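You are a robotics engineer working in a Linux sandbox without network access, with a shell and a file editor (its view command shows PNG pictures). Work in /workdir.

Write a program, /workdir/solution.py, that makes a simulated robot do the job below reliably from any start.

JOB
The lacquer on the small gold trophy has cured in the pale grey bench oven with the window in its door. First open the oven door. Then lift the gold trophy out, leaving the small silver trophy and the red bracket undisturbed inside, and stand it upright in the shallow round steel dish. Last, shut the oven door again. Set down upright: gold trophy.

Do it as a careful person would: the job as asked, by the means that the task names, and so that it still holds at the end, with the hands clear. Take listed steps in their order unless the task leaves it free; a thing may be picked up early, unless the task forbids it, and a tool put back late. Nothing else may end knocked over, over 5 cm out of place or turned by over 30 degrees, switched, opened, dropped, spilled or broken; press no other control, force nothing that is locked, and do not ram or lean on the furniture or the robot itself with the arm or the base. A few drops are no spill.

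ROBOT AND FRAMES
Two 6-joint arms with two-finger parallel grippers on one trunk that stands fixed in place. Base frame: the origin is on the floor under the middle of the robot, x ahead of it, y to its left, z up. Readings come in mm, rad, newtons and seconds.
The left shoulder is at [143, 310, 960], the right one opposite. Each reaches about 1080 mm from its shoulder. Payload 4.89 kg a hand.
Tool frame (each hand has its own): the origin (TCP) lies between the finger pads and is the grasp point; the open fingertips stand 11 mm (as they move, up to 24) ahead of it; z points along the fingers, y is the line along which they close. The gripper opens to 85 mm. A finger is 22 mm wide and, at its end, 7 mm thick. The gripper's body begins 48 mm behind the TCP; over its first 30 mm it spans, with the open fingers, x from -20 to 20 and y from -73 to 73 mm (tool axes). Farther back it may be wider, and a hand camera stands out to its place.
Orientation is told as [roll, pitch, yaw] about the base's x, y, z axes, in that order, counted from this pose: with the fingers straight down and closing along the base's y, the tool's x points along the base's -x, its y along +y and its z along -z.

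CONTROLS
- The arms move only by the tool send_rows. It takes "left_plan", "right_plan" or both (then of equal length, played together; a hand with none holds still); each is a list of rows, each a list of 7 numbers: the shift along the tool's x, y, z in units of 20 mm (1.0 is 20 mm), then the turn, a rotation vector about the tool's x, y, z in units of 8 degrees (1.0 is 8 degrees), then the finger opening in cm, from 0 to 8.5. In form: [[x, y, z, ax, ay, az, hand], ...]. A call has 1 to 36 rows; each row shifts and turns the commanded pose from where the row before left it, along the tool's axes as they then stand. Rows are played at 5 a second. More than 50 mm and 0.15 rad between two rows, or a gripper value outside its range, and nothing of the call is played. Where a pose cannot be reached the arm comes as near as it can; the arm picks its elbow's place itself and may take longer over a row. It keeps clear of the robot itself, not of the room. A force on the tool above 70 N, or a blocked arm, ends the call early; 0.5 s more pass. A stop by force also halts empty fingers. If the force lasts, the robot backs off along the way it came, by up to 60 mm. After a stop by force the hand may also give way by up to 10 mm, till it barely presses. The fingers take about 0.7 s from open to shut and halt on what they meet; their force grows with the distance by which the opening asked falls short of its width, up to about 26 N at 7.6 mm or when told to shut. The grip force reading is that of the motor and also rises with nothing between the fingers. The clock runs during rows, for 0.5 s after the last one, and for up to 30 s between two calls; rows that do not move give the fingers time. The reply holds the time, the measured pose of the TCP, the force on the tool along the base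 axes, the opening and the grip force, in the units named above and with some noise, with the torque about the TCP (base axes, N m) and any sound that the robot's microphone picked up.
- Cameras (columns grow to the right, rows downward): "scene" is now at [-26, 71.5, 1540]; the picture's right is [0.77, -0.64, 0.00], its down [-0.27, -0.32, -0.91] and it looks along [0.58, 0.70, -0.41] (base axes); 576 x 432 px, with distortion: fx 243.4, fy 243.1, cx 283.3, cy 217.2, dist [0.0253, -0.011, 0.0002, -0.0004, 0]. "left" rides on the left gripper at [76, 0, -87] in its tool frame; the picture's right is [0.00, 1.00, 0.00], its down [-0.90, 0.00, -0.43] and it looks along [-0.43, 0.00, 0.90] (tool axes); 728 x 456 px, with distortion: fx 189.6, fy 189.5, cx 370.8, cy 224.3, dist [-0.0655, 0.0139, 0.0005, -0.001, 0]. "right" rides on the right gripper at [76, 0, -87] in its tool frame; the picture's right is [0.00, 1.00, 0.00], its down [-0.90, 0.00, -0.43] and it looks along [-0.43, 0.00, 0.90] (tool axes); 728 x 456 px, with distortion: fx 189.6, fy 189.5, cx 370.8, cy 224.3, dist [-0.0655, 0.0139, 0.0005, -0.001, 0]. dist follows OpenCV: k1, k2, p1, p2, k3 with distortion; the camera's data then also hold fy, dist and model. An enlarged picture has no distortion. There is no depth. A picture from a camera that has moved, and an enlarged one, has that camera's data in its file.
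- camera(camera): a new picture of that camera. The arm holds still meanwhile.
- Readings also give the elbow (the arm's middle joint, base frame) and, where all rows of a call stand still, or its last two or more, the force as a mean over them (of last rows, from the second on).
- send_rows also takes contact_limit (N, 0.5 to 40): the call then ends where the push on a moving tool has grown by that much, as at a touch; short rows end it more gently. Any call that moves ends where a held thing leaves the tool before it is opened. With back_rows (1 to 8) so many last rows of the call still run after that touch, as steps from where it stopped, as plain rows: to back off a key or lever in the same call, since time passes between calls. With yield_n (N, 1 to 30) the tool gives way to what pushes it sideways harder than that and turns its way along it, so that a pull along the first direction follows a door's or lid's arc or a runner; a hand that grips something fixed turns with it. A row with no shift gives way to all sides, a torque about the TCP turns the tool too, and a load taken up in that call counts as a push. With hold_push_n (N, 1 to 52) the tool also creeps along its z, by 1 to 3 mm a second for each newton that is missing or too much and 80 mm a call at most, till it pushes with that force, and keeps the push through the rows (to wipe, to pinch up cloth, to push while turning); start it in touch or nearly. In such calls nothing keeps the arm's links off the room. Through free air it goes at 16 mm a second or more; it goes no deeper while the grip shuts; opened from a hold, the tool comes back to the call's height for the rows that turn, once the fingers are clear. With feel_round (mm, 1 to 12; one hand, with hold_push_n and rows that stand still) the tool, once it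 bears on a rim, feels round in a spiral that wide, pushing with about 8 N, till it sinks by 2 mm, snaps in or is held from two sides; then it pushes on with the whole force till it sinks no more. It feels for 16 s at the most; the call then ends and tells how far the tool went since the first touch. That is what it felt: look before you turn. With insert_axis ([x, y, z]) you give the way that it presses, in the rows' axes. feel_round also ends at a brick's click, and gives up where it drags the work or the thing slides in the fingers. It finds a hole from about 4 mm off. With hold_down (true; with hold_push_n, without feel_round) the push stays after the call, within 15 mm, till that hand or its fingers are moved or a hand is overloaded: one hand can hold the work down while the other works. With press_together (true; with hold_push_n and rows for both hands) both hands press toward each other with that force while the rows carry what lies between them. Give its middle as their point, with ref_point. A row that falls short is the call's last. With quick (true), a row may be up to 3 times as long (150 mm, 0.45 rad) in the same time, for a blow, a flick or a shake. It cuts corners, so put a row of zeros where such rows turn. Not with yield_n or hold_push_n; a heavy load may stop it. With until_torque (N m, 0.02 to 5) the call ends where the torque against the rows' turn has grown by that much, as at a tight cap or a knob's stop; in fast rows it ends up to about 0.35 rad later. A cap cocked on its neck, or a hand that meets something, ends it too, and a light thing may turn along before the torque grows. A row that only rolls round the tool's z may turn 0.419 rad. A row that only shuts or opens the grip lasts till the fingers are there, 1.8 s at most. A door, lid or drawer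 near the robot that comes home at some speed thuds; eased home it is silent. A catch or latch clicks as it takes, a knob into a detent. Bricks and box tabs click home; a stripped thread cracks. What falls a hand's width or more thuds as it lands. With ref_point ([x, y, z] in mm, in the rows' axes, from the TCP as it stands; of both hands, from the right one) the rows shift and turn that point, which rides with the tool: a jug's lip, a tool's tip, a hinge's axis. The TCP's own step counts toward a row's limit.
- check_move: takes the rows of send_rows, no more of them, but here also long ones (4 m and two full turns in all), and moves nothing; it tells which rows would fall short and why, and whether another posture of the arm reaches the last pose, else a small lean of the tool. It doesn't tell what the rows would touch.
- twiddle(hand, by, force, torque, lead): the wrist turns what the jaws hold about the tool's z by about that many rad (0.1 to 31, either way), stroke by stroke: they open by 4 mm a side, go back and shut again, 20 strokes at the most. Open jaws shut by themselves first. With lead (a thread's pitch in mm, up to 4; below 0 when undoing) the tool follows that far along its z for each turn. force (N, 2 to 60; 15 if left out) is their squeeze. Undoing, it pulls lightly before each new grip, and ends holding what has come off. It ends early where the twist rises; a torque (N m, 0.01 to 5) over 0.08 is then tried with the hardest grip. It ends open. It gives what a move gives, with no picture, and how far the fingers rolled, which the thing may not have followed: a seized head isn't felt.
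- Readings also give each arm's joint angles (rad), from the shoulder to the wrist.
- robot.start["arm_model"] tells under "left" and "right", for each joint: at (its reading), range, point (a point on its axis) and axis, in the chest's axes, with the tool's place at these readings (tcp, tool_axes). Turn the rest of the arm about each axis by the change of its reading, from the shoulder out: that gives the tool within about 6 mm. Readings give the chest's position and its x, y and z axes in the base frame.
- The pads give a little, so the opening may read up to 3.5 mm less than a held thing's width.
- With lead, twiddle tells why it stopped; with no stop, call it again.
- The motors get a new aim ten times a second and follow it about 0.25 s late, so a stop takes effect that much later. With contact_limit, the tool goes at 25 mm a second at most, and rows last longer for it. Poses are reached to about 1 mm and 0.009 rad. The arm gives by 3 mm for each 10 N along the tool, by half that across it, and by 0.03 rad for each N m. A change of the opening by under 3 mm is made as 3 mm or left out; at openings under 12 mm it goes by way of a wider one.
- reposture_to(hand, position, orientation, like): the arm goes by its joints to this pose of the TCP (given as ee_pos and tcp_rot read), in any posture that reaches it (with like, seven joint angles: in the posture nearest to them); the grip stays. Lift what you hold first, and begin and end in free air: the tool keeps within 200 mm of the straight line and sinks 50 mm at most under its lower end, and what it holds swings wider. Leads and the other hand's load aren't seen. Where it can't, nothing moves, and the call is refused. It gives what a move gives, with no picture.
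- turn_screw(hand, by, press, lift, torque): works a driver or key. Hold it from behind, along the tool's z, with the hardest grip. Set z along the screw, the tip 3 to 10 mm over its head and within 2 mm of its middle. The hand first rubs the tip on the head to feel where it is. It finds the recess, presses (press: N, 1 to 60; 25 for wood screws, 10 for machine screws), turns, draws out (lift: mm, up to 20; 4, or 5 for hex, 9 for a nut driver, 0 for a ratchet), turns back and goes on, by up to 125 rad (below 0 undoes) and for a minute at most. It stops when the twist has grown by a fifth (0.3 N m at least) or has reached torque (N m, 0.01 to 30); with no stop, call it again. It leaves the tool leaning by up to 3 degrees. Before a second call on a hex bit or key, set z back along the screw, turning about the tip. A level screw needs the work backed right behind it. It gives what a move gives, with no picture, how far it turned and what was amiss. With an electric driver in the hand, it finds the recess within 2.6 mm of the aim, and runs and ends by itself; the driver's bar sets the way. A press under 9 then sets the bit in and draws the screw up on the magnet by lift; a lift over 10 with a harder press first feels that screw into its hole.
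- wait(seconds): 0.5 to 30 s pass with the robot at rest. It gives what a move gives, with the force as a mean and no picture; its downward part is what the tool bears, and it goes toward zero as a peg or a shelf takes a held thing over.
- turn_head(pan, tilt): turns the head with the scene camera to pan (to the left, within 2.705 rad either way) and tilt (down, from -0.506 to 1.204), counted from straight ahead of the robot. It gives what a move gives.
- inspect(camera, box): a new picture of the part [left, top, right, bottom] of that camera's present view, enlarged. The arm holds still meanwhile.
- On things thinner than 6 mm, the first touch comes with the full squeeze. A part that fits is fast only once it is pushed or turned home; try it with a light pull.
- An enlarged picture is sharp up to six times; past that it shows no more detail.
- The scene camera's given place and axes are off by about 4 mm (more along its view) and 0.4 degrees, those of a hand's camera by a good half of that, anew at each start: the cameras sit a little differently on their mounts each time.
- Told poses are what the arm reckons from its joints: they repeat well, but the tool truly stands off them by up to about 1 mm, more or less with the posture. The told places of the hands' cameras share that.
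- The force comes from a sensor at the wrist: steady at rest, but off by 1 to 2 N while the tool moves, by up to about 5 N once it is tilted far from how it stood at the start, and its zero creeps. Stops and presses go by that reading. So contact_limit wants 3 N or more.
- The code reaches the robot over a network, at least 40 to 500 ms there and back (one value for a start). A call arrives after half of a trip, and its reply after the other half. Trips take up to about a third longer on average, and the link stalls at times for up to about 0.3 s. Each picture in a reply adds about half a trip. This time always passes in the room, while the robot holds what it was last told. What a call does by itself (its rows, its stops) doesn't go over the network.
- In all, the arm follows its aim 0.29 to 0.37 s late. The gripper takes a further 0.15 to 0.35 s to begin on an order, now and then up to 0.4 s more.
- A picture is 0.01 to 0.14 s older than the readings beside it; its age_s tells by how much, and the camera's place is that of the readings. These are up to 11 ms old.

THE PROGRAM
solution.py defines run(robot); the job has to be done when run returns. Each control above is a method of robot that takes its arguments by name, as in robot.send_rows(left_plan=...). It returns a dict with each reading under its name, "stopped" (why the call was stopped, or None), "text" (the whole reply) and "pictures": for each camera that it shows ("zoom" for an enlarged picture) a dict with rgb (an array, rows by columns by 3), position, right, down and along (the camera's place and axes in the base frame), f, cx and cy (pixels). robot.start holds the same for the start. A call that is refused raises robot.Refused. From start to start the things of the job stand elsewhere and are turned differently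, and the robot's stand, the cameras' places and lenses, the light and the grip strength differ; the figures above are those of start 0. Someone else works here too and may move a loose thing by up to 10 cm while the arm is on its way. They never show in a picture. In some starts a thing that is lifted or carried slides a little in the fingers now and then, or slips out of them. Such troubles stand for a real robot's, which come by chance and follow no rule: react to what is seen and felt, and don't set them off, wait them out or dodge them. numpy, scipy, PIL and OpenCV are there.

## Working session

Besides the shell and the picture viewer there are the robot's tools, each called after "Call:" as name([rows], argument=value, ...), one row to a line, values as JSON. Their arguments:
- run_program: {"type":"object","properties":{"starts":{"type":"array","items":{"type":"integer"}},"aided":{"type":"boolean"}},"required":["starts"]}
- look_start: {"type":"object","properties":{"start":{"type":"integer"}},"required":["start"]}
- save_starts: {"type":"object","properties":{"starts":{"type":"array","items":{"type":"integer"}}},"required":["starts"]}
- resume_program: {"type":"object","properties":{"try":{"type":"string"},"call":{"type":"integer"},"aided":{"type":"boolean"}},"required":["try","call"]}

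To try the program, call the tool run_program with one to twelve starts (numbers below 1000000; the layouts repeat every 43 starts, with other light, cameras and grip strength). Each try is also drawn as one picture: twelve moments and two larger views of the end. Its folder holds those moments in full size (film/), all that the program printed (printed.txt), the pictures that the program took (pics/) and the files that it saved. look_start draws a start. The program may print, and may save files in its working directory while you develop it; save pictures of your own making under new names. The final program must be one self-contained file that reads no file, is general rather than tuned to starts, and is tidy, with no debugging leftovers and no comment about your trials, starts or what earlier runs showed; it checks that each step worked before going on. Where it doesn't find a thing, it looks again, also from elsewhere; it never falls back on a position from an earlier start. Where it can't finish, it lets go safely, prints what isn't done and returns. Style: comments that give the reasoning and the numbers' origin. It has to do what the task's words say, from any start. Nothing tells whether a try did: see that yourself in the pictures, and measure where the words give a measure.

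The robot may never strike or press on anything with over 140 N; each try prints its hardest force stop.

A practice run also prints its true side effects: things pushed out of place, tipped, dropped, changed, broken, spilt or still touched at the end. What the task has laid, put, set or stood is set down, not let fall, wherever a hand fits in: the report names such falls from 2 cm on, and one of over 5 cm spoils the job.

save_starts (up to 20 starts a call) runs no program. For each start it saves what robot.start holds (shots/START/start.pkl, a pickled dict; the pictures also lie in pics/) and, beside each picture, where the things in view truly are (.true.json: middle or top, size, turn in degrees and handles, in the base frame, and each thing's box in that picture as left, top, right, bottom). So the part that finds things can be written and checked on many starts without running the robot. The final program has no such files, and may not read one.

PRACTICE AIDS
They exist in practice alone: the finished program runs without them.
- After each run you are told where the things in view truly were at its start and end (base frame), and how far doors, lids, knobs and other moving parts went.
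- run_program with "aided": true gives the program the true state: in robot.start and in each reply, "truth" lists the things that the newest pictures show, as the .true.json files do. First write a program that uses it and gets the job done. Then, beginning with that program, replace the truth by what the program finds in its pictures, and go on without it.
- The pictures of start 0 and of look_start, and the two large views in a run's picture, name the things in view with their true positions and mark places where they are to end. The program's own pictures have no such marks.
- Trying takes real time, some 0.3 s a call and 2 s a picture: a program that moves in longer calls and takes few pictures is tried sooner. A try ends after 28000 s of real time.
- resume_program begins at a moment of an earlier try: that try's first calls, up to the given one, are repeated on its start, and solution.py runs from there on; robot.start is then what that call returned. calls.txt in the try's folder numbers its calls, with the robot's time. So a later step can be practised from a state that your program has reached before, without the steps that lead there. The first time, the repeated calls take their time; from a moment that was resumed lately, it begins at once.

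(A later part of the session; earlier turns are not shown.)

```bash
cd /workdir; cat dev/src/1_kin.py dev/src/2_room.py
```

```text
"""Open the bench oven, stand the gold trophy in the steel dish, shut the oven.

The oven is narrow and its back lies near the end of the arms' reach, so no
fixed way of reaching in will do.  The program therefore

  * finds the oven and the loose things by fitting their outlines to pictures,
  * checks every move of the whole arm against a model of the place,
  * searches both arms and all their postures for the grasp with the most room,
  * and looks and feels after each step whether it did what it should.

Units are mm and rad.  The oven's frame has its origin on the bench under the
door's hinge, x into the oven, y to the left and z up.
"""
import copy
import warnings
from collections import namedtuple
from contextlib import suppress
from dataclasses import dataclass, field, replace
from functools import partial
from itertools import islice

import cv2
import numpy as np
from scipy import sparse
from scipy.sparse.linalg import spsolve
from scipy.spatial import cKDTree
from scipy.spatial.transform import Rotation

UP = np.array([0.0, 0.0, 1.0])
RANDOM = np.random.default_rng(0)


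class Trouble(Exception):
    """A step could not be done; the text tells why."""


def dot(a, b):
    return (a * b).sum(-1)


def unit(vectors):
    return vectors / (np.linalg.norm(vectors, axis=-1, keepdims=True) + 1e-9)


def wrap(angle, middle=0.0):
    return (angle - middle + np.pi) % (2 * np.pi) - np.pi + middle


def turn_z(angle):
    c, s = np.cos(angle), np.sin(angle)
    return np.array([[c, -s, 0.0], [s, c, 0.0], [0.0, 0.0, 1.0]])


def leaning(heading, tilt):
    """The direction that leans from the upright by tilt, toward heading."""
    heading, tilt = np.broadcast_arrays(heading, tilt)
    return np.stack([np.sin(tilt) * np.cos(heading), np.sin(tilt) * np.sin(heading), np.cos(tilt)], -1)


def grid(*axes):
    return np.stack(np.meshgrid(*axes, indexing="ij"), -1).reshape(-1, len(axes)).astype(float)


def box_corners(low, high):
    return grid(*zip(low, high))


def ring(radius, z, count):
    angles = np.arange(count) * 2 * np.pi / count
    return np.c_[radius * np.cos(angles), radius * np.sin(angles), np.full(count, float(z))]


# ---------------------------------------------------------------------------
# Kinematics.  Lengths and ranges are those of robot.start["arm_model"].
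# ---------------------------------------------------------------------------

SIDE = {"left": 1, "right": -1}
OTHER = {"left": "right", "right": "left"}
UPPER_ARM, FOREARM, WRIST_1, WRIST_2, WRIST_3 = 425.0, 392.0, 127.0, 100.0, 242.0
WRIST_OFFSET = 134.0  # the wrist passes the first joint's axis at this distance
JOINT_RANGE = np.array([[-2.967, 2.967], [-1.658, 1.955], [0.035, 2.862],
                        [-1.152, 4.765], [-2.967, 2.967], [-3.054, 3.054]])
FULL_REACH = 816.5  # upper arm and forearm with the elbow at its end
FULL_FOLD = 2.5  # with the elbow bent further, the wrist can meet the upper arm
TOOL_DOWN = np.diag([-1.0, 1.0, -1.0])  # the tool's axes at orientation [0, 0, 0]

# back: the arm leans backward over its shoulder, which puts its bulky first
# wrist joint on the other side of the hand.  over: the wrist stands above a
# level hand, not below it.
Posture = namedtuple("Posture", "hand back over")


def arm_base(hand):
    return np.array([60.0, 420.0 * SIDE[hand], 960.0])


def home_joints(posture):
    """Joint angles in free air, above the oven and its door, from which an arm sets out."""
    if posture.back:
        return np.array([-2.6, -0.6, 0.5, *((4.3, 1.2) if posture.over else (1.9, -1.2)), 0])
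    return np.array([0.09, *((-0.3, 1.36, -0.91, -1.66) if posture.over else (-0.62, 2.02, 2.57, 1.66)), 0])


def tool_axes(posture, poses):
    """The tool's axes for poses [x, y, z, yaw, pitch, roll].

    The fingers point along yaw and downward by pitch.  At roll 0 the camera is
    on the side of the wrist, which is the middle of the last joint's range.
    """
    yaw, pitch = poses[..., 3], poses[..., 4]
    roll = poses[..., 5:6] + (0.0 if posture.over else np.pi)
    cy, sy, cp, sp = np.cos(yaw), np.sin(yaw), np.cos(pitch), np.sin(pitch)
    ahead = np.stack([cy * cp, sy * cp, -sp], -1)
    top = np.stack([cy * sp, sy * sp, cp], -1)
    right = np.stack([sy, -cy, 0 * sy], -1)
    cr, sr = np.cos(roll), np.sin(roll)
    return np.stack([cr * top + sr * right, cr * right - sr * top, ahead], -1)


def axes_from_orientation(orientation):
    return Rotation.from_euler("xyz", orientation).as_matrix() @ TOOL_DOWN


def orientation_from_axes(axes):
    with warnings.catch_warnings():  # a level tool is in gimbal lock; any solution will do
        warnings.simplefilter("ignore")
        return Rotation.from_matrix(axes @ TOOL_DOWN).as_euler("xyz")


# shoulder, elbow, wrist1, wrist2: joint centres.  out: the axis of the arm's
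# parallel joints, from wrist2 toward wrist1.  neck: from wrist2 toward the tool.
Links = namedtuple("Links", "shoulder elbow wrist1 wrist2 out neck")


def forward(hand, joints):
    """The tool's position and axes, and the links, for six joint angles."""
    side, (q0, q1, q2, q3, q4, q5) = SIDE[hand], joints
    ahead, left, _ = turn_z(-side * q0).T
    out, base = side * left, arm_base(hand)
    elbow = base + (WRIST_1 - WRIST_OFFSET) * out + UPPER_ARM * (np.sin(q1) * ahead + np.cos(q1) * UP)
    wrist1 = elbow + FOREARM * (np.sin(q1 + q2) * ahead + np.cos(q1 + q2) * UP)
    neck = np.cos(q1 + q2 - q3) * ahead - np.sin(q1 + q2 - q3) * UP
    z = -out * np.cos(q4) - np.cross(neck, left) * np.sin(q4)
    x = Rotation.from_rotvec(-side * z * q5).apply(-neck)
    links = Links(base, elbow, wrist1, wrist1 - WRIST_1 * out, out, neck)
    return links.wrist2 + WRIST_2 * neck + WRIST_3 * z, np.c_[x, np.cross(z, x), z], links


def inverse(posture, poses):
    """Joint angles and links for many poses, and their slack in mm.

    The slack is negative where a pose is out of reach, beyond a joint's range
    or so near a singularity that the joints would have to race.
    """
    side, base = SIDE[posture.hand], arm_base(posture.hand)
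    x, _, z = np.moveaxis(tool_axes(posture, poses * [1, 1, 1, 1, 1, 0]), -1, 0)
    wrist3 = poses[:, :3] - WRIST_3 * z - base
    radius = np.hypot(wrist3[:, 0], wrist3[:, 1])
    skew = np.arcsin(np.minimum(WRIST_OFFSET / radius, 1))
    heading = wrap(np.arctan2(wrist3[:, 1], wrist3[:, 0]) + side * (np.pi - skew if posture.back else skew))
    ahead = np.c_[np.cos(heading), np.sin(heading), 0 * heading]
    left = np.c_[-ahead[:, 1], ahead[:, 0], 0 * heading]
    out = side * left
    q4 = np.arccos(np.clip(-dot(z, out), -0.9999, 0.9999)) * (1 if posture.over == posture.back else -1)
    neck = np.cross(z, left) / np.sin(q4)[:, None]
    wrist2 = wrist3 - WRIST_2 * neck
    reach = np.hypot(dot(wrist2, ahead), wrist2[:, 2])
    q2 = np.arccos(np.clip((reach ** 2 - UPPER_ARM ** 2 - FOREARM ** 2) / (2 * UPPER_ARM * FOREARM), -1, 1))
    q1 = (np.arctan2(dot(wrist2, ahead), wrist2[:, 2])
          - np.arctan2(FOREARM * np.sin(q2), UPPER_ARM + FOREARM * np.cos(q2)))
    # Counted from home: what lies beyond the gap in this joint's range cannot be reached from there.
    q3 = wrap(q1 + q2 - np.arctan2(-neck[:, 2], dot(neck, ahead)), home_joints(posture)[3])
    q5 = np.arctan2(side * dot(np.cross(neck, x), z), -dot(neck, x)) - side * poses[:, 5]
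    joints = np.c_[-side * heading, q1, q2, q3, q4, q5]

    # These limits are known exactly, so little slack is worth much room: 1 mm of
    # reach as much as 5 mm.  The reach also stands for the stretched elbow's range.
    spare = np.minimum(joints - JOINT_RANGE[:, 0], JOINT_RANGE[:, 1] - joints)
    spare[:, 2] = FULL_FOLD - q2
    slack = np.c_[5 * (FULL_REACH - reach), radius - WRIST_OFFSET - 10,
                  300 * spare, 200 * (np.abs(np.sin(q4)) - 0.15)]
    elbow = (base + (WRIST_1 - WRIST_OFFSET) * out
             + UPPER_ARM * (np.sin(q1)[:, None] * ahead + np.cos(q1)[:, None] * UP))
    return joints, Links(base, elbow, base + wrist2 + WRIST_1 * out, base + wrist2, out, neck), slack


def poses_of(posture, positions, axes, near=(0.0, 1.2)):
    """The inverse of tool_axes, for many poses.

    A hand may tip on past straight down, so there are two pairs of yaw and pitch
    to choose from; the one closer to near is taken.  The roll is the one that
    the last joint's range allows.
    """
    x, _, ahead = np.moveaxis(axes, -1, 0)
    yaw, pitch = np.arctan2(ahead[:, 1], ahead[:, 0]), -np.arcsin(np.clip(ahead[:, 2], -1, 1))
    pairs = np.array([np.c_[wrap(yaw, near[0]), pitch], np.c_[wrap(yaw + np.pi, near[0]), np.pi - pitch]])
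    poses = np.c_[positions, pairs[np.abs(pairs - near).sum(-1).argmin(0), range(len(x))], np.zeros(len(x))]
    top, right, _ = np.moveaxis(tool_axes(posture, poses), -1, 0)
    poses[:, 5] = wrap(np.arctan2(dot(x, right), dot(x, top)), SIDE[posture.hand] * inverse(posture, poses)[0][:, 5])
    return poses


# ---------------------------------------------------------------------------
# Shapes.  The robot is a set of balls [x, y, z, radius]; the room is a distance
# field.  From the first wrist joint on, the robot's outline was gauged by touch
# and holds to about 2 mm; the bulky elbow has a margin for its corners.
# ---------------------------------------------------------------------------

CAMERA_PLACE = np.array([76.0, 0.0, -87.0])  # of a hand's camera, in the tool's frame


def balls(centres, radius):
    return np.c_[np.reshape(centres, (-1, 3)), np.full(np.size(centres) // 3, float(radius))]


def finger_tip(opening):
    """How far the fingertips stand ahead of the TCP."""
    return np.interp(opening, [0, 25, 55, 85], [24, 23, 19, 11])


def hand_balls(opening):
    """Gripper, camera and last wrist joint in the tool's frame."""
    half, tip = opening / 2, finger_tip(opening)
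    knuckle = np.array([half + 25, tip - 50])
    heel = np.array([np.interp(opening, [0, 25, 85], [57, 62, 62]), np.interp(opening, [0, 85], [-63, -88])])
    quarter = [(7.5, half + 3.5, tip - 3.5, 4.5), (5.5, half + 5.5, tip - 11, 6),
               (4.5, half + 6.8, tip - 21, 7), (4.5, half + 7, tip - 31, 7),
               (6, half + 16, tip - 41, 8), (6, *knuckle, 8)]
    quarter += [(6, *(knuckle + share * (heel - knuckle)), 7) for share in (0.33, 0.67, 1)]
    middle = [(0, half + 2, tip - 54, 15), (0, half / 2 + 8, tip / 2 - 62, 17.5), (0, 15, -72, 19.5),
              (0, 26, -90, 19.5), (-41, 5, -96, 13), (-41, 5, -111, 13)]
    return np.vstack([
        [np.multiply(ball, (x, y, 1, 1)) for ball in quarter for x in (1, -1) for y in (1, -1)],
        [np.multiply(ball, (1, y, 1, 1)) for ball in middle for y in (1, -1)],
        balls([(x, y, z) for x, z in ((78, -90), (89, -106), (74, -111)) for y in (5, -5)], 10),
        balls([(44, 0, -112), (60, 0, -106)], 13),
        balls(ring(24, -108, 8), 14), balls([(0, 0, z) for z in (-130, -152, -174)], 38.5),
        balls([(0, 0, z) for z in (-200, -228, -256)], 41.5), balls(ring(25, -284, 8), 17)])


HAND_TABLE = np.array([hand_balls(opening) for opening in range(86)])


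def arm_balls(links, ahead):
    """Centres and radii of the balls from the shoulder to the second wrist joint."""
    shoulder, elbow, wrist1, wrist2, out, neck = links
    upper = (elbow + (WRIST_OFFSET - WRIST_1) * out - shoulder) / UPPER_ARM
    fore = (wrist1 - elbow) / FOREARM
    across = np.cross(neck, ahead)
    parts = [(shoulder + 0 * out + k * UP, 82) for k in (0, -80)] + [(shoulder - 120 * out, 86)]
    parts += [(shoulder - 135 * out + k * upper, 62) for k in (110, 160, 210, 260, 310)]
    parts += [(shoulder - 122 * out + k * upper, radius) for k, radius in ((50, 86), (372, 104), (408, 104))]
    parts += [(elbow - 16 * out + k * fore, 78) for k in (-15, 30, 78)]
    parts += [(elbow + k * fore, 42) for k in (150, 185, 220, 255)]
    parts += [(wrist1 + 5 * out + k * fore, 60.5) for k in (-63, -28, 7)]
    parts += [(wrist2 + k * out, 40) for k in (30, 60)] + [(wrist2 + k * neck, 41.5) for k in (-14, 16, 46)]
    parts += [(wrist2 - 42 * neck + u * ahead + v * across, 17) for u, v, _ in ring(25, 0, 8)]
    return np.stack([centre for centre, _ in parts], -2), np.array([radius for _, radius in parts], float)


# Samples of those balls, by their index among the hand's and then the arm's.
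HAND_SAMPLE = np.r_[0, 3, 20, 23, 32:36, 44, 47, 48, 51]  # fingertips, knuckles, heels, the box under the hand, camera
ARM_SAMPLE = np.r_[65, 69, -11, -15, -17, -19, -22, -24, -29]  # from the flange back to the upper arm
FINGER_BALLS = 16  # so many of the hand's are the fingers' ends
LONG_BALLS = 21  # so many of the arm's reach up to the first wrist joint


def robot_balls(hand, joints, opening):
    """A whole arm as it stands, in the base frame."""
    position, axes, links = forward(hand, joints)
    on_hand = HAND_TABLE[int(np.clip(opening, 0, 85))]
    return np.r_[np.c_[position + on_hand[:, :3] @ axes.T, on_hand[:, 3]], np.c_[arm_balls(links, axes[:, 2])]]


# The trophies meet the fingers as a plain cone, from the block's corners to the rim.
TROPHY_HEIGHT, FOOT_RADIUS, RIM_RADIUS = 104.0, 17.5, 23.3
TROPHY_BALLS = np.vstack([balls(ring(12, 5, 6), 5.5), balls(ring(17.5, 98, 8), 6.5),
                          [(0, 0, z, FOOT_RADIUS + 0.056 * z) for z in (20, 38, 58, 80)]])
LYING_TILT, LYING_FOOT = np.radians(87), 16.3  # how that cone lies: its tilt, and the height of the foot's middle
DISH_RADIUS, DISH_HEIGHT, DISH_FLOOR, DISH_FLOOR_RADIUS = 62.0, 27.0, 4.0, 39.0
BENCH_TOP, BENCH_EDGE = 900.0, -180.0  # above the floor; before the hinge
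SHELF = 96.0
HANDLE = np.array([-35.0, -330.0, 0.0])  # the upright bar, with the door shut
DOOR_WIDTH, DOOR_STOP = 361.0, np.radians(110)

# Boxes (low corner, high corner) in the oven's frame.
DOOR_BOXES = [((0, -360, 18), (24, 0, 330))]
HANDLE_BOXES = [((-40, -335, 112), (-30, -325, 252)), ((-40, -335, 112), (0, -325, 126)),
                ((-40, -335, 238), (0, -325, 252))]
CASE_BOXES = [((27, -30, 0), (380, 0, 330)), ((26, -510, 0), (380, -330, 330)), ((27, -510, 300), (380, 0, 330))]
FIXED_BOXES = CASE_BOXES + [
    ((BENCH_EDGE, -3000, -BENCH_TOP), (600, 3000, 0)),  # bench
    ((28, -510, 0), (380, 0, 48)), ((49, -510, 0), (380, 0, SHELF)),  # floor; shelf and all below it
    ((345, -3000, 0), (600, 3000, 2000)), ((220, -200, 330), (380, 0, 400)),  # back and wall; flue
    ((-4, -462, 173), (27, -408, 227)), ((8, -480, 42), (27, -390, 78)),  # dial and buttons, with a margin
    # Keep out of the rest of the bench, where other people's things stand.
    ((50, -3000, 0), (600, -705, 90)), ((120, -3000, 0), (600, -770, 330)), ((-180, -3000, 0), (600, -1010, 170)),
    ((-130, 210, 0), (600, 3000, 30)), ((50, 310, 0), (600, 3000, 260))]

# The robot's own body in the base frame: the trunk with the head as a rod, and the stand.
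TRUNK = (np.array([-80.0, 0.0, 300.0]), np.array([-80.0, 0.0, 1560.0]), 150.0)
STAND = ((-400, -540, 0), (170, 540, 855))


class Trophy(namedtuple("Trophy", "foot axis", defaults=[UP])):
    """The middle of its foot, and the direction from there to its cup."""

    @property
    def stands(self):
        return self.axis[2] == 1

    @property
    def middle(self):
        return self.foot + TROPHY_HEIGHT / 2 * self.axis

    @property
    def on_shelf(self):
        return self.middle[2] > SHELF

    @property
    def axes(self):
        """Its own frame.  x is the way a hand would come: level if it stands, downward if it lies."""
        ahead = np.array([0.1, 0.0, -1.0])
        ahead = unit(ahead - ahead @ self.axis * self.axis)
        return np.c_[ahead, np.cross(self.axis, ahead), self.axis]


def corner_distance(*gaps):
    """Signed distance to a shape that is bounded on its own along each of several axes."""
    outside = sum(np.maximum(gap, 0) ** 2 for gap in gaps)
    return np.sqrt(outside) + np.minimum(np.maximum.reduce(gaps), 0)


def box_distance(points, low, high):
    return corner_distance(*(np.maximum(a - p, p - b) for p, a, b in zip(points, low, high)))


def rod_distance(points, start, end, radius):
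    along, offset = end - start, points - start
    share = np.clip(dot(offset, along) / dot(along, along), 0, 1)
    return np.linalg.norm(offset - share[..., None] * along, axis=-1) - radius


def turned(points, origin, angle):
    """Points [x, y, z] as seen from a frame that stands at origin and is turned about z."""
    x, y = points[0] - np.float32(origin[0]), points[1] - np.float32(origin[1])
    c, s = np.float32(np.cos(angle)), np.float32(np.sin(angle))
    return c * x + s * y, c * y - s * x, points[2]


def trophy_distance(points, trophy):
    x, y, z = np.tensordot(np.float32(trophy.axes.T), points - np.float32(trophy.foot)[:, None, None], 1)
    radius = FOOT_RADIUS + (RIM_RADIUS - FOOT_RADIUS) * np.clip(z / (TROPHY_HEIGHT - 3), 0, 1)
    return corner_distance(np.hypot(x, y) - radius, np.maximum(-z, z - TROPHY_HEIGHT))


def dish_distance(points, floor):
    radius, z = np.hypot(*turned(points, floor, 0)[:2]), points[2]
    to_wall = 0.77 * (DISH_FLOOR_RADIUS - radius) + 0.64 * (z - DISH_FLOOR)  # the wall rises at 50 degrees
    return corner_distance(radius - DISH_RADIUS, np.maximum(z - DISH_HEIGHT, np.minimum(z - DISH_FLOOR, to_wall)))


def ball_distance(points, centres, radii):
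    """From points to the nearest of some balls, for each of many poses."""
    squares = dot(points, points)[:, :, None] + dot(centres, centres)[:, None] - 2 * points @ centres.transpose(0, 2, 1)
    return (np.sqrt(np.maximum(squares, 0)) - radii).min(-1)


@dataclass
class Room:
    """What is known of the place.  The things are given in the oven's frame."""
    origin: np.ndarray  # of the oven's frame, in the base frame
    yaw: float
    door: float = 0.0  # how far it is open; may be one angle for each pose tested
    gold: Trophy = None
    silver: Trophy = None
    bracket: np.ndarray = None  # x, y and turn
    dish: np.ndarray = None  # the middle of its floor
    handle_held: bool = False
    parked: dict = field(default_factory=dict)  # joint angles of the arms as they stand

    def to_base(self, points):
        return self.origin + np.asarray(points, float) @ turn_z(self.yaw).T

    def to_oven(self, points):
        return (np.asarray(points, float) - self.origin) @ turn_z(self.yaw)

    def handle_angle(self, points):
        """The door's angle at which its handle is at these points of the base frame."""
        x, y, _ = self.to_oven(points).T
        return wrap(np.arctan2(HANDLE[1], HANDLE[0]) - np.arctan2(y, x), DOOR_STOP / 2)

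    def distance(self, points):
        """From points of the base frame, shaped (poses, balls, 3), to the nearest thing."""
        points = np.ascontiguousarray(np.moveaxis(self.to_oven(points), -1, 0), np.float32)
        on_door = turned(points, (0, 0), -np.reshape(self.door, (-1, 1)))
        found = [box_distance(points, *box) for box in FIXED_BOXES]
        found += [box_distance(on_door, *box) for box in DOOR_BOXES + HANDLE_BOXES[self.handle_held:]]
        if self.gold is not None:
            found.append(trophy_distance(points, self.gold) + 1.5)  # brushing this one does no harm
        if self.silver is not None:
            found.append(trophy_distance(points, self.silver))
        if self.bracket is not None:
            local = turned(points, self.bracket, self.bracket[2])
            found.append(box_distance(local, (-40, -20, SHELF), (40, 20, SHELF + 45)))
        if self.dish is not None:
            found.append(dish_distance(points, self.dish))
        return np.minimum.reduce(found)

    def gaps(self, posture, poses, opening):
        """The room that each part of an arm has at each pose, and the pose's slack."""
        _, links, slack = inverse(posture, poses)
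        axes = tool_axes(posture, poses)
        hand = HAND_TABLE[np.broadcast_to(np.round(opening).astype(int), len(poses))]
        on_hand = poses[:, None, :3] + hand[..., :3] @ axes.transpose(0, 2, 1)
        on_arm, arm_radii = arm_balls(links, axes[..., 2])
        centres = np.concatenate([on_hand, on_arm], 1)
        radii = np.r_[hand[0, :, 3], arm_radii]
        to_room = self.distance(centres) - radii

        # The robot guards against meeting itself, so a sample of the balls is
        # enough here to keep the plan from running into that guard.
        rods = [TRUNK]
        if OTHER[posture.hand] in self.parked:
            tcp, _, other = forward(OTHER[posture.hand], self.parked[OTHER[posture.hand]])
            rods += [(other.shoulder - 125 * other.out, other.elbow - 118 * other.out, 90),
                     (other.elbow, other.wrist1, 70), (other.wrist2, other.wrist2 + WRIST_2 * other.neck, 70),
                     (other.wrist2 + WRIST_2 * other.neck, tcp, 90)]
        some = np.r_[HAND_SAMPLE, ARM_SAMPLE]
        to_body = np.minimum.reduce([rod_distance(centres[:, some], *rod) for rod in rods]
                                    + [box_distance(np.moveaxis(centres[:, some], -1, 0), *STAND)]) - radii[some]
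        to_arm = ball_distance(on_hand[:, HAND_SAMPLE], on_arm[:, :LONG_BALLS], arm_radii[:LONG_BALLS])
        return np.c_[to_room, to_body - 5, to_arm - radii[HAND_SAMPLE] - 12, slack]

    def clearance(self, posture, poses, opening):
        return self.gaps(posture, poses, opening).min(1)
```

```bash
cd /workdir; cat dev/src/4_sight.py
```

```text
# ---------------------------------------------------------------------------
# Pictures.  A thing is found by laying its known shape over the pictures and
# asking where its edges and colours fit.  Only differences between the
# logarithms of colours are used, so light and colour cast matter little.
# ---------------------------------------------------------------------------

class Camera:
    """A camera as it is told: its place, its axes (right, down, along) and its lens."""

    def __init__(self, picture):
        self.position = np.array(picture["position"], float)
        self.axes = np.c_[picture["right"], picture["down"], picture["along"]]
        self.focal = np.array([picture["f"], picture.get("fy", picture["f"])])
        self.centre = np.array([picture["cx"], picture["cy"]])
        self.size = np.array(picture["rgb"].shape[1::-1])
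        self.bend = picture.get("dist", (0, 0))[:2]

    def pixels(self, points):
        local = (points - self.position) @ self.axes
        flat = np.clip(local[:, :2] / np.maximum(local[:, 2:], 1), -2.2, 2.2)
        square = np.minimum((flat ** 2).sum(1, keepdims=True), 4)
        return self.centre + self.focal * flat * (1 + self.bend[0] * square + self.bend[1] * square ** 2)

    def shows(self, points):
        return (np.abs(self.pixels(points) / self.size - 0.5) < 0.5).all()

    def box_round(self, points):
        """The part of the picture that shows these points, as [left, top, right, bottom]."""
        pixels = self.pixels(points)
        low, high = np.clip([pixels.min(0), pixels.max(0)], 0, self.size)
        span = self.size * np.clip(((high - low) / self.size).max(), 1 / 6, 1)  # sharp up to six times
        corner = np.clip((low + high - span) / 2, 0, self.size - span)
        return [int(value) for value in (*corner, *(corner + span))]


class View:
    """An enlarged picture, asked about points of the oven's frame.

    mount: how far the camera truly sits off its told place (shift, then turn, in
    its own axes).  It and the room are shared, and get better as pictures come in.
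    """
    CELL = 6  # pixels to a cell of the map of what is hidden

    def __init__(self, name, picture, mount, room):
        self.name, self.told, self.mount, self.room = name, Camera(picture), mount, room
        self.door = room.door
        self.rgb = cv2.GaussianBlur(picture["rgb"].astype(np.float32), (0, 0), 0.8)
        cells = np.dstack(np.meshgrid(*(np.arange(self.CELL / 2, n + self.CELL, self.CELL) for n in self.told.size)))
        self.rays = unit(np.dstack([(cells - self.told.centre) / self.told.focal, np.ones(cells.shape[:2])]))
        self.free = np.full(cells.shape[:2], np.inf)  # how far one can see along each ray

    @property
    def eye(self):
        return self.room.to_oven(self.told.position + self.told.axes @ self.mount[:3])

    @property
    def axes(self):
        return turn_z(-self.room.yaw) @ self.told.axes @ Rotation.from_rotvec(self.mount[3:]).as_matrix()

    def behind(self, screens):
        """The same view with these balls in the way."""
        view = copy.copy(self)
        view.free = self.free.copy()
        for centre, radius in zip((screens[:, :3] - self.eye) @ self.axes, screens[:, 3]):
            if np.linalg.norm(centre) > radius + 18:  # the nearer ones are the camera's own housing
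                along = self.rays @ centre
                hit = (along > 0) & (centre @ centre - along ** 2 < radius ** 2)
                view.free[hit] = np.minimum(view.free[hit], along[hit])
        return view

    def mind_oven(self):
        """Let the oven and its door hide what is well behind them, though not their own edges."""
        for frame, boxes in ((np.eye(3), CASE_BOXES), (turn_z(-self.door), DOOR_BOXES)):
            eye, rays = self.eye @ frame, self.rays @ self.axes.T @ frame + 1e-9
            for box in boxes:
                near, far = np.sort((np.array(box)[:, None, None] - eye) / rays, axis=0)
                enter, leave = near.max(-1), far.min(-1)
                self.free = np.where((0 < enter) & (enter < leave), np.minimum(self.free, enter + 35), self.free)

    def sample(self, points):
        """The colours at these points, and whether the points can be seen."""
        x, y, z = np.float32(self.axes.T) @ np.float32(points - self.eye).reshape(-1, 3).T
        (fx, fy), (cx, cy), (width, height) = np.float32([self.told.focal, self.told.centre, self.told.size])
        u = np.clip(cx + fx * x / np.maximum(z, 1e-3), 0, width - 1)
        v = np.clip(cy + fy * y / np.maximum(z, 1e-3), 0, height - 1)
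        seen = (u > 1) & (u < width - 2) & (v > 1) & (v < height - 2)
        seen &= x * x + y * y + z * z < self.free[v.astype(int) // self.CELL, u.astype(int) // self.CELL] ** 2
        maps = (np.resize(part, (len(part) // 1024 + 1, 1024)) for part in (u, v))  # remap wants short rows
        colours = cv2.remap(self.rgb, *maps, cv2.INTER_LINEAR).reshape(-1, 3)[:len(u)]
        return colours.reshape(points.shape), seen.reshape(points.shape[:-1])

    def tones(self, points):
        """As sample, in logarithms; the 15 keeps the grain of dark parts from counting."""
        colours, seen = self.sample(points)
        return np.log(colours + 15), seen


def lightness(tones):
    return tones @ np.float32([0.33, 0.34, 0.33])


def yellowness(tones):
    return tones @ np.float32([0.5, 0.5, -1])


def redness(tones):
    return tones @ np.float32([1, -1, 0])


def difference(a, b):
    """How unlike two tones are; a very strong edge counts little more than a plain one."""
    distance = np.sqrt((a - b) ** 2 @ np.float32([0.33, 0.34, 0.33]))
    return distance / (0.75 + 1.5 * distance)


def search(merit, axes, tries=4):
    """The best few places on a grid, well apart, each bettered within its cell."""
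    values = grid(*axes)
    merits = np.concatenate([merit(part) for part in np.array_split(values, len(values) // 1000 + 1)])
    steps = np.array([np.ptp(axis[:2]) for axis in axes])
    found = []
    for _ in range(tries):
        best = values[merits.argmax()]
        found.append(evolve(merit, best - steps, best + steps, 100, 3))
        merits[(np.abs(values - best) <= 2.5 * steps).all(1)] = -np.inf
    return [values for values, _ in sorted(found, key=lambda pair: -pair[1])]


def placed(points, places):
    """A shape's points for each of many places [x, y, z, turn about z]."""
    x, y, z, angle = places.T[..., None]
    c, s = np.cos(angle), np.sin(angle)
    return np.stack([x + c * points[:, 0] - s * points[:, 1], y + s * points[:, 0] + c * points[:, 1],
                     z + points[:, 2]], -1)


# -- the oven and the cameras' mounts ----------------------------------------

def rectangle(left, right, bottom, top, x, deeper, inset):
    corners = np.array([(x, left, bottom), (x, left, top), (x, right, top), (x, right, bottom)])
    sides = zip(corners, np.roll(corners, -1, 0))
    return [(a + inset * unit(b - a), b - inset * unit(b - a), deeper) for a, b in sides]


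# Straight edges between pale and dark, measured in pictures to about 0.5 mm: from,
# to (the dark is on the right), and how much deeper in x the edge lies when seen
# from its dark side, which shows the window's reveal, for one.
PANEL_EDGES = rectangle(-386, -483.2, 266, 302.8, 27.3, -2, 4) + [((27.5, -385, 17.7), (27.5, -500, 17.7), 0)]
DOOR_EDGES = rectangle(-55, -303.2, 72.5, 275.9, 0, 22.8, 18) + [((-1.4, -10, 19.5), (-1.4, -350, 19.5), 0)]
MOUTH_EDGES = [((28, -30.8, 110), (28, -30.8, 290), 2), ((25.7, -40, 301), (25.7, -320, 301), 0),
               ((28.4, -329.3, 290), (28.4, -329.3, 110), 2.3), ((49.7, -60, 91.3), (49.7, -300, 91.3), 0)]
# The same for one wide open finger and the palm, in the tool's frame; the other side is its mirror.
FINGER_EDGES = [((12, 43.4, 5), (12, 43.4, -23), 0), ((-10, 42.3, -15), (-10, 42.3, 5), 0),
                ((-7, 42.4, 10.5), (9, 42.4, 10.5), 0), ((12, 43.4, -27.1), (12, 46.9, -27.1), 0),
                ((12, 6, -49.5), (12, 13, -49.5), 0), ((12, 52, -4), (12, 52, -21), 0)]
FINGER_EDGES += [(np.multiply(b, (1, -1, 1)), np.multiply(a, (1, -1, 1)), 0) for a, b, _ in FINGER_EDGES]
BUTTONS = np.array([(15.0, -410, 60), (15, -460, 60)])  # green, red

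# How far off the cameras are said to be, split over the axes.
MOUNT_ERRORS = {"scene": (2.3, 2.3, 5, 0.004, 0.004, 0.004),
                "left": (1.4, 1.4, 3.3, 0.0025, 0.0025, 0.0025), "right": (1.4, 1.4, 3.3, 0.0025, 0.0025, 0.0025)}


def edge_points(edges, eye, spacing=12):
    """Points along straight edges, each with the direction across the line of sight toward the dark."""
    points, normals = [], []
    for start, end, deeper in edges:
        along = np.subtract(end, start)
        line = np.linspace(start, end, int(np.linalg.norm(along) / spacing) + 2)
        line[:, 0] += deeper * (np.cross(along, (-1, 0, 0)) @ (eye - start) > 0)
        points.append(line)
        normals.append(unit(np.cross(along, eye - line)))
    return np.vstack(points), np.vstack(normals)


def spot_oven(view):
    """The rough place [x, y, z, yaw] of the shut oven in the frame of the view's room, or None."""
    points, normals = (part[::3] for part in edge_points(PANEL_EDGES + DOOR_EDGES, np.array([-800, -250, 600])))

    def merit(places, gap=14):
        (paint, seen), (dark, seen_too), (buttons, lit) = (
            view.tones(placed(part, places)) for part in (points - gap * normals, points + gap * normals, BUTTONS))
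        seen &= seen_too
        white = (paint * seen[..., None]).sum(1, keepdims=True) / (seen.sum(1)[:, None, None] + 1e-6)
        steps = np.clip(lightness(paint - dark), -0.3, 0.7) - 0.5 * np.abs(paint - white).max(-1)
        signals = np.clip(redness(buttons - white) * (-1, 1), -0.2, 0.6)
        return (steps * seen).mean(1) + 0.4 * (signals * lit).mean(1)

    # Anywhere at bench height within the arms' reach, turned more or less toward the robot.
    yaws = np.arange(-1.3, 1.4, 0.2)
    rough = search(merit, [np.arange(200, 1200, 20), np.arange(-1000, 1300, 20), [BENCH_TOP], yaws])
    scope = np.array([50, 50, 0, 0.2])
    place, worth = max((evolve(lambda places: merit(places, 6), near - scope, near + scope) for near in rough[:2]),
                       key=lambda pair: pair[1])
    return place if worth > 0.33 else None  # the oven in full view is worth 0.85, clutter up to 0.25


def edge_offsets(view, points, normals, reach):
    """How far along its normal each edge from pale to dark is found, and how sure that is (0 to 1)."""
    steps = np.linspace(-reach, reach, 33)
    colours, seen = view.sample(points[:, None] + steps[:, None] * normals[:, None])
    grey = colours.mean(-1)
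    drops = (grey[:, :-4] - grey[:, 4:]) / (grey.mean(1, keepdims=True) + 10) * (1 - 0.5 * (steps[2:-2] / reach) ** 2)
    best = 1 + drops[:, 1:-1].argmax(1)
    a, b, c = (drops[np.arange(len(points)), best + k] for k in (-1, 0, 1))
    between = np.clip(0.5 * (a - c) / np.minimum(a - 2 * b + c, -1e-9), -1, 1)  # the top of a parabola
    clear = seen.all(1) & (b >= np.maximum(np.maximum(a, c), 0.08))
    return steps[best + 2] + between * (steps[1] - steps[0]), clear * np.minimum(b / 0.3, 1), seen.all(1)


def fit_oven(room, mounts, views, finger_views, reaches):
    """Better the oven's place and the cameras' mounts together, from the edges in all these views.

    finger_views: views of a hand's own open fingers, each with the tool's position
    and axes.  Returns the share of the oven's edges in view that fit in the end.
    """
    spread = np.r_[1000, 1000, 0.7, 1, np.concatenate([MOUNT_ERRORS[name] for name in mounts])]
    for reach in reaches:
        sights = []  # view, points, normals, whether they move with the oven
        for view, position, axes in finger_views:
            position, axes = room.to_oven(position), turn_z(-room.yaw) @ axes
            points, normals = edge_points(FINGER_EDGES, (view.eye - position) @ axes, 4)
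            sights.append((view, position + points @ axes.T, normals @ axes.T, False))
        sights += [(view, *edge_points(PANEL_EDGES + (MOUTH_EDGES if view.door else DOOR_EDGES), view.eye), True)
                   for view in views]
        rows, offsets, weights, counted = [], [], [], []
        for view, points, normals, on_oven in sights:
            offset, sure, seen = edge_offsets(view, points, normals, reach if on_oven else reach / 2)
            by_oven = np.c_[normals, np.cross(points, normals)[:, 2]] * on_oven
            by_mount = -np.c_[normals @ view.axes, np.cross(points - view.eye, normals) @ view.axes]
            rows.append(np.hstack([by_oven] + [by_mount * (name == view.name) for name in mounts]))
            offsets.append(offset)
            weights.append(sure / (2.0 if on_oven else 0.6) ** 2)  # the oven's edges share the arm's own error
            counted.append(seen & on_oven)
        rows, offsets, weights, counted = map(np.concatenate, (rows, offsets, weights, counted))
        now = np.r_[0, 0, room.origin[2] - BENCH_TOP, 0, np.concatenate(list(mounts.values()))]
        change = np.zeros(len(now))
        for _ in range(5):  # least squares, with less and less trust in what does not fit
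            trust = weights / (1 + ((offsets - rows @ change) / (reach / 4)) ** 2)
            change = np.linalg.solve(rows.T @ (trust[:, None] * rows) + np.diag(spread ** -2.0),
                                     rows.T @ (trust * offsets) - now / spread ** 2)
        room.origin, room.yaw = room.to_base(change[:3]), room.yaw + change[3]
        for mount, part in zip(mounts.values(), change[4:].reshape(-1, 6)):
            mount += part
    fits = (np.abs(offsets - rows @ change) < 1.5) & (weights > 0)
    return (fits & counted).sum() / max(counted.sum(), 1)


# -- the loose things ----------------------------------------------------------

def rim_outline(centres, axes, radius, angles, eye):
    """Points of circles, at angles from their far side, with outward directions across the line of sight."""
    away = (centres - eye)[:, None]
    sideways = unit(np.cross(axes[:, None], away))
    far = np.cross(sideways, axes[:, None])
    c, s = np.cos(angles)[..., None], np.sin(angles)[..., None]
    outward = c * far + s * sideways
    normals = unit(np.cross(c * sideways - s * far, away + radius * outward))
    return centres[:, None] + radius * outward, normals * np.sign(dot(normals, outward))[..., None]


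def trophy_profile():
    """Radius, height and the outward normal's two parts, along a trophy's foot, stem, knob and cup."""
    corners = np.array([(13.4, 18), (4.8, 26), (3.7, 42), (8.3, 48), (3.4, 56), (14.8, 67), (21.3, 85), (23.2, 104)])
    return np.array([(*(a + (b - a) * (k + 0.5) / count), *(unit(b - a)[::-1] * (1, -1)))
                     for a, b, count in zip(corners, corners[1:], (2, 3, 1, 1, 2, 3, 3)) for k in range(count)]).T


PROFILE = trophy_profile()
CUP = 75.0  # about where the trophy's outline has its middle
SHELF_AREA = ((55, 335), (-310, -45))
# How plainly a trophy shows: the gold one 0.3 to 0.6, the silver one about 0.2, an empty place under 0.1.
PLAIN, FAINT = 0.2, 0.1


def trophy_outline(feet, axes, eye):
    """The outline of trophies as seen from eye: points, outward directions, and which points count."""
    radius, height, outward, upward = PROFILE
    toward = eye - feet
    rise = dot(toward, axes)[:, None]
    across = toward - rise * axes
    distance = np.linalg.norm(across, axis=1, keepdims=True)
    near, sideways = (across / distance)[:, None], np.cross(axes, across / distance)[:, None]
    # The line of sight grazes a cone where its normal is square to it.
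    cosine = (outward * radius - upward * (rise - height)) / (outward * distance)
    grazed = np.abs(cosine) < 0.85
    cosine = np.clip(cosine, -1, 1)[..., None]
    points, normals = [], []
    for side in (1, -1):
        radial = cosine * near + side * np.sqrt(1 - cosine ** 2) * sideways
        points.append(feet[:, None] + height[:, None] * axes[:, None] + radius[:, None] * radial)
        normals.append(outward[:, None] * radial + upward[:, None] * axes[:, None])
    # Of the cup's rim the far side is the outline, or from below the near side.
    # From above, the foot's near side stands out against the block.
    counted = [grazed, grazed]
    for level, size, turn, shows in ((TROPHY_HEIGHT, RIM_RADIUS, np.pi * (rise < TROPHY_HEIGHT), True),
                                     (height[0] - 2, 13.4, np.pi, rise > 0.3 * distance)):
        circle = rim_outline(feet + level * axes, axes, size, turn + np.linspace(-0.9, 0.9, 4), eye)
        points, normals = points + [circle[0]], normals + [circle[1]]
        counted.append(np.broadcast_to(shows, circle[0].shape[:2]))
    return np.hstack(points), np.hstack(normals), np.hstack(counted)


def edge_fit(view, points, normals, gap):
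    """For each point: how much more the picture changes across the outline than beside it.

    Also the tones just inside and outside, and whether the point is in view.
    """
    (inside, seen), (outside, seen_too), (beyond, _) = (view.tones(points + k * gap * normals) for k in (-1, 1, 3))
    return difference(inside, outside) - 0.7 * difference(outside, beyond), inside, outside, seen & seen_too


def trophy_fit(views, feet, axes, gap, golden=True):
    """How well trophies fit, summed over the views, and how many whole views of them that makes."""
    fit = shown = 0
    axes = np.broadcast_to(axes, feet.shape)
    for view in views:
        points, normals, counted = trophy_outline(feet, axes, view.eye)
        worth, inside, outside, seen = edge_fit(view, points, normals, gap)
        if golden:
            worth = worth + 0.6 * np.clip(yellowness(inside - outside), -0.3, 0.5)
        fit, shown = fit + (worth * seen * counted).mean(1), shown + (seen * counted).mean(1)
    return fit, shown


def fit_trophy(views, trophy, shift, lean, golden=True):
    """Move a trophy by up to shift along each axis, and lean it, till it fits best.

    Returns it with how plainly it shows, which is little where it is mostly hidden.
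    """
    def moved(changes):
        axes = unit(trophy.axis + changes[..., 3:]) if lean else trophy.axis
        return trophy.foot + changes[..., :3] + CUP * (trophy.axis - axes), axes

    def merit(changes, gap):  # what the pictures leave open stays as it was
        return trophy_fit(views, *moved(changes), gap, golden)[0] - 0.004 * ((changes / (scope + 1e-6)) ** 2).sum(1)

    scope = np.r_[np.broadcast_to(shift, 3), [lean] * 3]
    rough, _ = evolve(lambda changes: merit(changes, 3.5), -scope, scope, 500, 9)
    near = np.minimum(scope, [4, 4, 4, 0.08, 0.08, 0.08])
    best, _ = evolve(lambda changes: merit(changes, 1.3), rough - near, rough + near, 200, 8)
    fit, shown = trophy_fit(views, *moved(best[None]), 1.3, golden)
    return Trophy(*moved(best)), fit[0] / max(shown[0], 0.7)


def is_gone(views, trophy, golden=True):
    """Whether the place of a trophy is mostly in view, and the trophy is not there."""
    _, (shown,) = trophy_fit(views, trophy.foot[None], trophy.axis[None], 1.3)
    return shown > 0.55 and fit_trophy(views, trophy, (8, 8, 0), 0, golden)[1] < (PLAIN if golden else FAINT)


def fit_hold(views, room, grasp, pose, swing):
    """How the trophy, taken with this grasp, now sits in a hand at pose, and how plainly that shows.

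    Between the pads it can slide a little, and swing by up to swing about the line that joins them.
    """
    position, axes = room.to_oven(pose[:3]), turn_z(-room.yaw) @ tool_axes(grasp.posture, pose)

    def slid(changes):  # of pitch, roll, height and short, and sideways for the errors of arm and camera
        return Grasp(grasp.posture, grasp.yaw, *(np.array(grasp[2:6]) + changes[..., :4]).T, grasp.opening)

    def fit(changes):
        feet, ups = in_hand(slid(changes))
        feet[:, 1] += changes[:, 4]
        return trophy_fit(views, position + feet @ axes.T, ups @ axes.T, 1.2)

    def best_near(angle):
        middle, scope, usual = np.array([(angle, 0, 0, 0, 0), (0.15, 0.05, 14, 14, 1.5), (0.05, 0.04, 4, 3, 1.5)])
        changes, worth = evolve(lambda c: fit(c)[0] - 0.006 * (((c - middle) / usual) ** 2).sum(1),
                                middle - scope, middle + scope, 500, 9)
        return changes, worth - 0.08 * (angle != 0)  # twice what fits differ by chance

    count = int(swing / 0.18)
    best, _ = max(map(best_near, 0.18 * np.arange(-count, count + 1)), key=lambda pair: pair[1])
    worth, shown = fit(best[None])
    return slid(best), worth[0] / max(shown[0], 0.7)


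def hidden_by(trophy, views):
    """The same views, knowing what a trophy hides, if there is one."""
    if trophy is None:
        return views
    screens = np.array([(*(trophy.foot + height * trophy.axis), radius)
                        for height, radius in ((92, 27), (75, 23), (50, 13), (33, 10), (12, 24))])
    return [view.behind(screens) for view in views]


def golden_look(views, feet, axes):
    """How much the colours speak for the gold trophy: a cup yellower than what is round it, and a white block."""
    heights, offsets = np.array([(72, 11), (84, 15), (96, 17), (84, 42), (9, 7), (9, 36)]).T[..., None]
    worth = 0
    for view in views:
        sideways = unit(np.cross(axes, view.eye - feet))[:, None]
        for side in (1, -1):
            tones, seen = view.tones(feet[:, None] + heights * axes[:, None] + side * offsets * sideways)
            yellow, white = yellowness(tones), lightness(tones) - yellowness(tones)
            cup = np.clip(yellow[:, :3] - np.maximum(yellow[:, 3:4], 0.45), 0, 0.4) * seen[:, :3]  # wood has 0.5
            block = np.clip(white[:, 4] - white[:, 5], 0, 0.6) * seen[:, 4]
            worth = worth + (cup.mean(1) + 0.25 * block) / 2
    return worth


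def spot_trophy(views, room, area, level, golden=True, lying=False):
    """The best fit of a trophy that stands or lies at this level within an area, as from fit_trophy.

    It is not sought where the room has something else.
    """
    def laid(places):  # places give where the cup is, and the heading from the foot to it
        axes = leaning(places[:, 2], LYING_TILT * lying)
        return np.c_[places[:, :2] - CUP * axes[:, :2], np.full(len(axes), level + LYING_FOOT * lying)], axes

    def merit(places):
        feet, axes = laid(places)
        taken = room.distance(room.to_base(feet + 85 * axes)[:, None])[:, 0] < 12
        fit, _ = trophy_fit(views, feet, axes, 0.6 * step, golden)
        return fit + golden * golden_look(views, feet, axes) - 9 * taken

    step = 8 if lying else 5
    headings = np.arange(0, 2 * np.pi, 0.25) if lying else [0]
    rough = np.array(search(merit, [np.arange(*area[0], step), np.arange(*area[1], step), headings], tries=8))
    return fit_trophy(views, Trophy(*(part[0] for part in laid(rough[:1]))), (6, 6, 3 * lying), 0.15 * lying, golden)


def box_edges(low, high, count):
    """Points on the twelve edges of a box, each with the edge's direction and the way out of the box."""
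    middle, half = np.add(low, high) / 2, np.subtract(high, low) / 2
    found = []
    for along in np.eye(3):
        for out in grid(*[[0] if k else [-1, 1] for k in along]):
            found += [(middle + half * (out + share * along), along, out) for share in np.linspace(-0.7, 0.7, count)]
    return np.array(found).transpose(1, 0, 2)


def box_outline(edges, places, eye):
    """Such edges for many places: their points, outward directions across the line of sight, and which are outline."""
    points, along, out = placed(edges[0], places), *(placed(part, places * [0, 0, 0, 1]) for part in edges[1:])
    toward = unit(eye - points)
    normals = unit(np.cross(along, toward))
    side = dot(normals, out)
    return points, normals * np.sign(side)[..., None], np.abs(side) > 1  # one face shows, the other does not


# The bracket is an angle plate, 80 by 40 mm and 45 mm tall.
BRACKET_EDGES = np.hstack([box_edges((-40, -20, 0), (40, 20, 5), 2), box_edges((-40, -20, 5), (-35, 20, 45), 2)])
BRACKET_BODY = np.r_[grid([-20, 0, 30], [-10, 10], [4]), grid([-37], [-10, 10], [18, 36])]


def pink(view, points):
    """How much these points have the bracket's colour (0 to 1), and whether they can be seen."""
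    tones, seen = view.tones(points)
    return np.clip(4 * (redness(tones) - 0.4 * yellowness(tones) - 0.1), 0, 1), seen  # gold and wood are yellower


def bracket_is_gone(view, bracket):
    colour, seen = pink(view, placed(BRACKET_BODY, np.insert(bracket, 2, SHELF)[None]))
    return seen.mean() > 0.55 and colour[seen].mean() < 0.3


def spot_bracket(views):
    """The bracket's [x, y, turn] on the shelf, or None."""
    def filled(places):
        return np.mean([np.multiply(*pink(view, placed(BRACKET_BODY, places))).mean(1) for view in views], axis=0)

    def outlined(places, gap):
        worth = 0.5 * filled(places)
        for view in views:
            points, normals, counted = box_outline(BRACKET_EDGES, places, view.eye)
            (inside, seen), (outside, seen_too) = (pink(view, points + k * gap * normals) for k in (-1, 1))
            worth = worth + 2 * ((inside - outside) * (seen & seen_too & counted)).mean(1) / len(views)
        return worth

    anywhere = [np.arange(*SHELF_AREA[0], 12), np.arange(*SHELF_AREA[1], 12), [SHELF], np.arange(0, 6.3, 0.4)]
    place = search(filled, anywhere)[0]
    near = [np.arange(-42, 43, 7) + place[0], np.arange(-42, 43, 7) + place[1], [SHELF], np.arange(0, 6.3, 0.25)]
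    place, scope = search(lambda places: outlined(places, 4), near)[0], np.array([6, 6, 0, 0.15])
    place, worth = evolve(lambda places: outlined(places, 1.5), place - scope, place + scope, 150, 5)
    return place[[0, 1, 3]] if worth > 0.3 else None  # it is worth 0.6 to 1


def spot_gold(views, room, area, level):
    """As spot_trophy for the gold one, standing or lying; its plainness is 0 where the colours are not right."""
    found = []
    for lying in (False, True):
        gold, plainness = spot_trophy(views, room, area, level, lying=lying)
        feet, axes = gold.foot[None], gold.axis[None]
        golden = golden_look(views, feet, axes)[0] / max(trophy_fit(views, feet, axes, 1.3)[1][0], 0.7)
        found.append((gold, plainness * (golden > 0.2)))  # the gold trophy has 0.5, the silver one up to 0.1
    return max(found, key=lambda pair: pair[1])


def spot_shelf(views, room):
    """The gold trophy, the silver one and the bracket on the shelf; None for any that does not show."""
    clear = replace(room, gold=None, silver=None, bracket=None)
    gold, plainness = spot_gold(views, clear, SHELF_AREA, SHELF)
    if plainness > FAINT:
        clear.gold = gold
    rest = hidden_by(clear.gold, views)
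    silver, plainness = spot_trophy(rest, clear, SHELF_AREA, SHELF, golden=False)
    if plainness < FAINT:
        return clear.gold, None, None
    if clear.gold:
        clear.gold, _ = fit_trophy(hidden_by(silver, views), gold, (5, 5, 0), 0.1 * (not gold.stands))
    return clear.gold, silver, spot_bracket(hidden_by(silver, rest))


DOOR_PARTS = [((0, -55, 19), (23, -2, 330)), ((0, -358, 19), (23, -303, 330)), ((0, -303, 19), (23, -55, 72.5)),
              ((0, -303, 276), (23, -55, 330)), ((-39, -334, 135), (-31, -326, 230))]  # stiles, rails, handle


def spot_door(view):
    """The door's angle to about 0.02, by the outline of its frame and its handle; None if it is mostly hidden."""
    edges = np.hstack([box_edges(*box, 5) for box in DOOR_PARTS])
    angles = np.arange(0, DOOR_STOP, 0.003)
    points, normals, counted = box_outline(edges, np.c_[np.zeros((len(angles), 3)), -angles], view.eye)
    fit, _, _, seen = edge_fit(view, points, normals, 2.5)
    worth = (fit * (seen & counted)).sum(1) / counted.sum(1)
    return angles[worth.argmax()] if worth.max() > 0.11 else None  # in full view it is worth 0.15, clutter 0.08


def spot_dish(views, area):
    """The middle of the dish's floor within an area, or None.  Its rim parts grey steel from yellow wood."""
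    def fit(places, gap):
        centres, total, shown = np.c_[places, np.full(len(places), DISH_HEIGHT - 1)], 0, 0
        for view in views:
            rim = rim_outline(centres, UP[None], DISH_RADIUS, np.arange(0, 6.2, 0.26), view.eye)
            worth, inside, outside, seen = edge_fit(view, *rim, gap)
            total = total + ((worth + np.clip(yellowness(outside - inside), -0.2, 0.3)) * seen).mean(1)
            shown = shown + seen.mean(1)
        return total / np.maximum(shown, 0.8)

    rough = search(lambda places: fit(places, 6), [np.arange(*area[0], 8), np.arange(*area[1], 8)])
    found = [evolve(lambda places: fit(places, 2.5), near - 7, near + 7, 60, 4) for near in rough]
    place, worth = max(found, key=lambda pair: pair[1])
    return np.r_[place, DISH_FLOOR] if worth > 0.33 else None  # it is worth 0.45 to 0.6, other things up to 0.27
```

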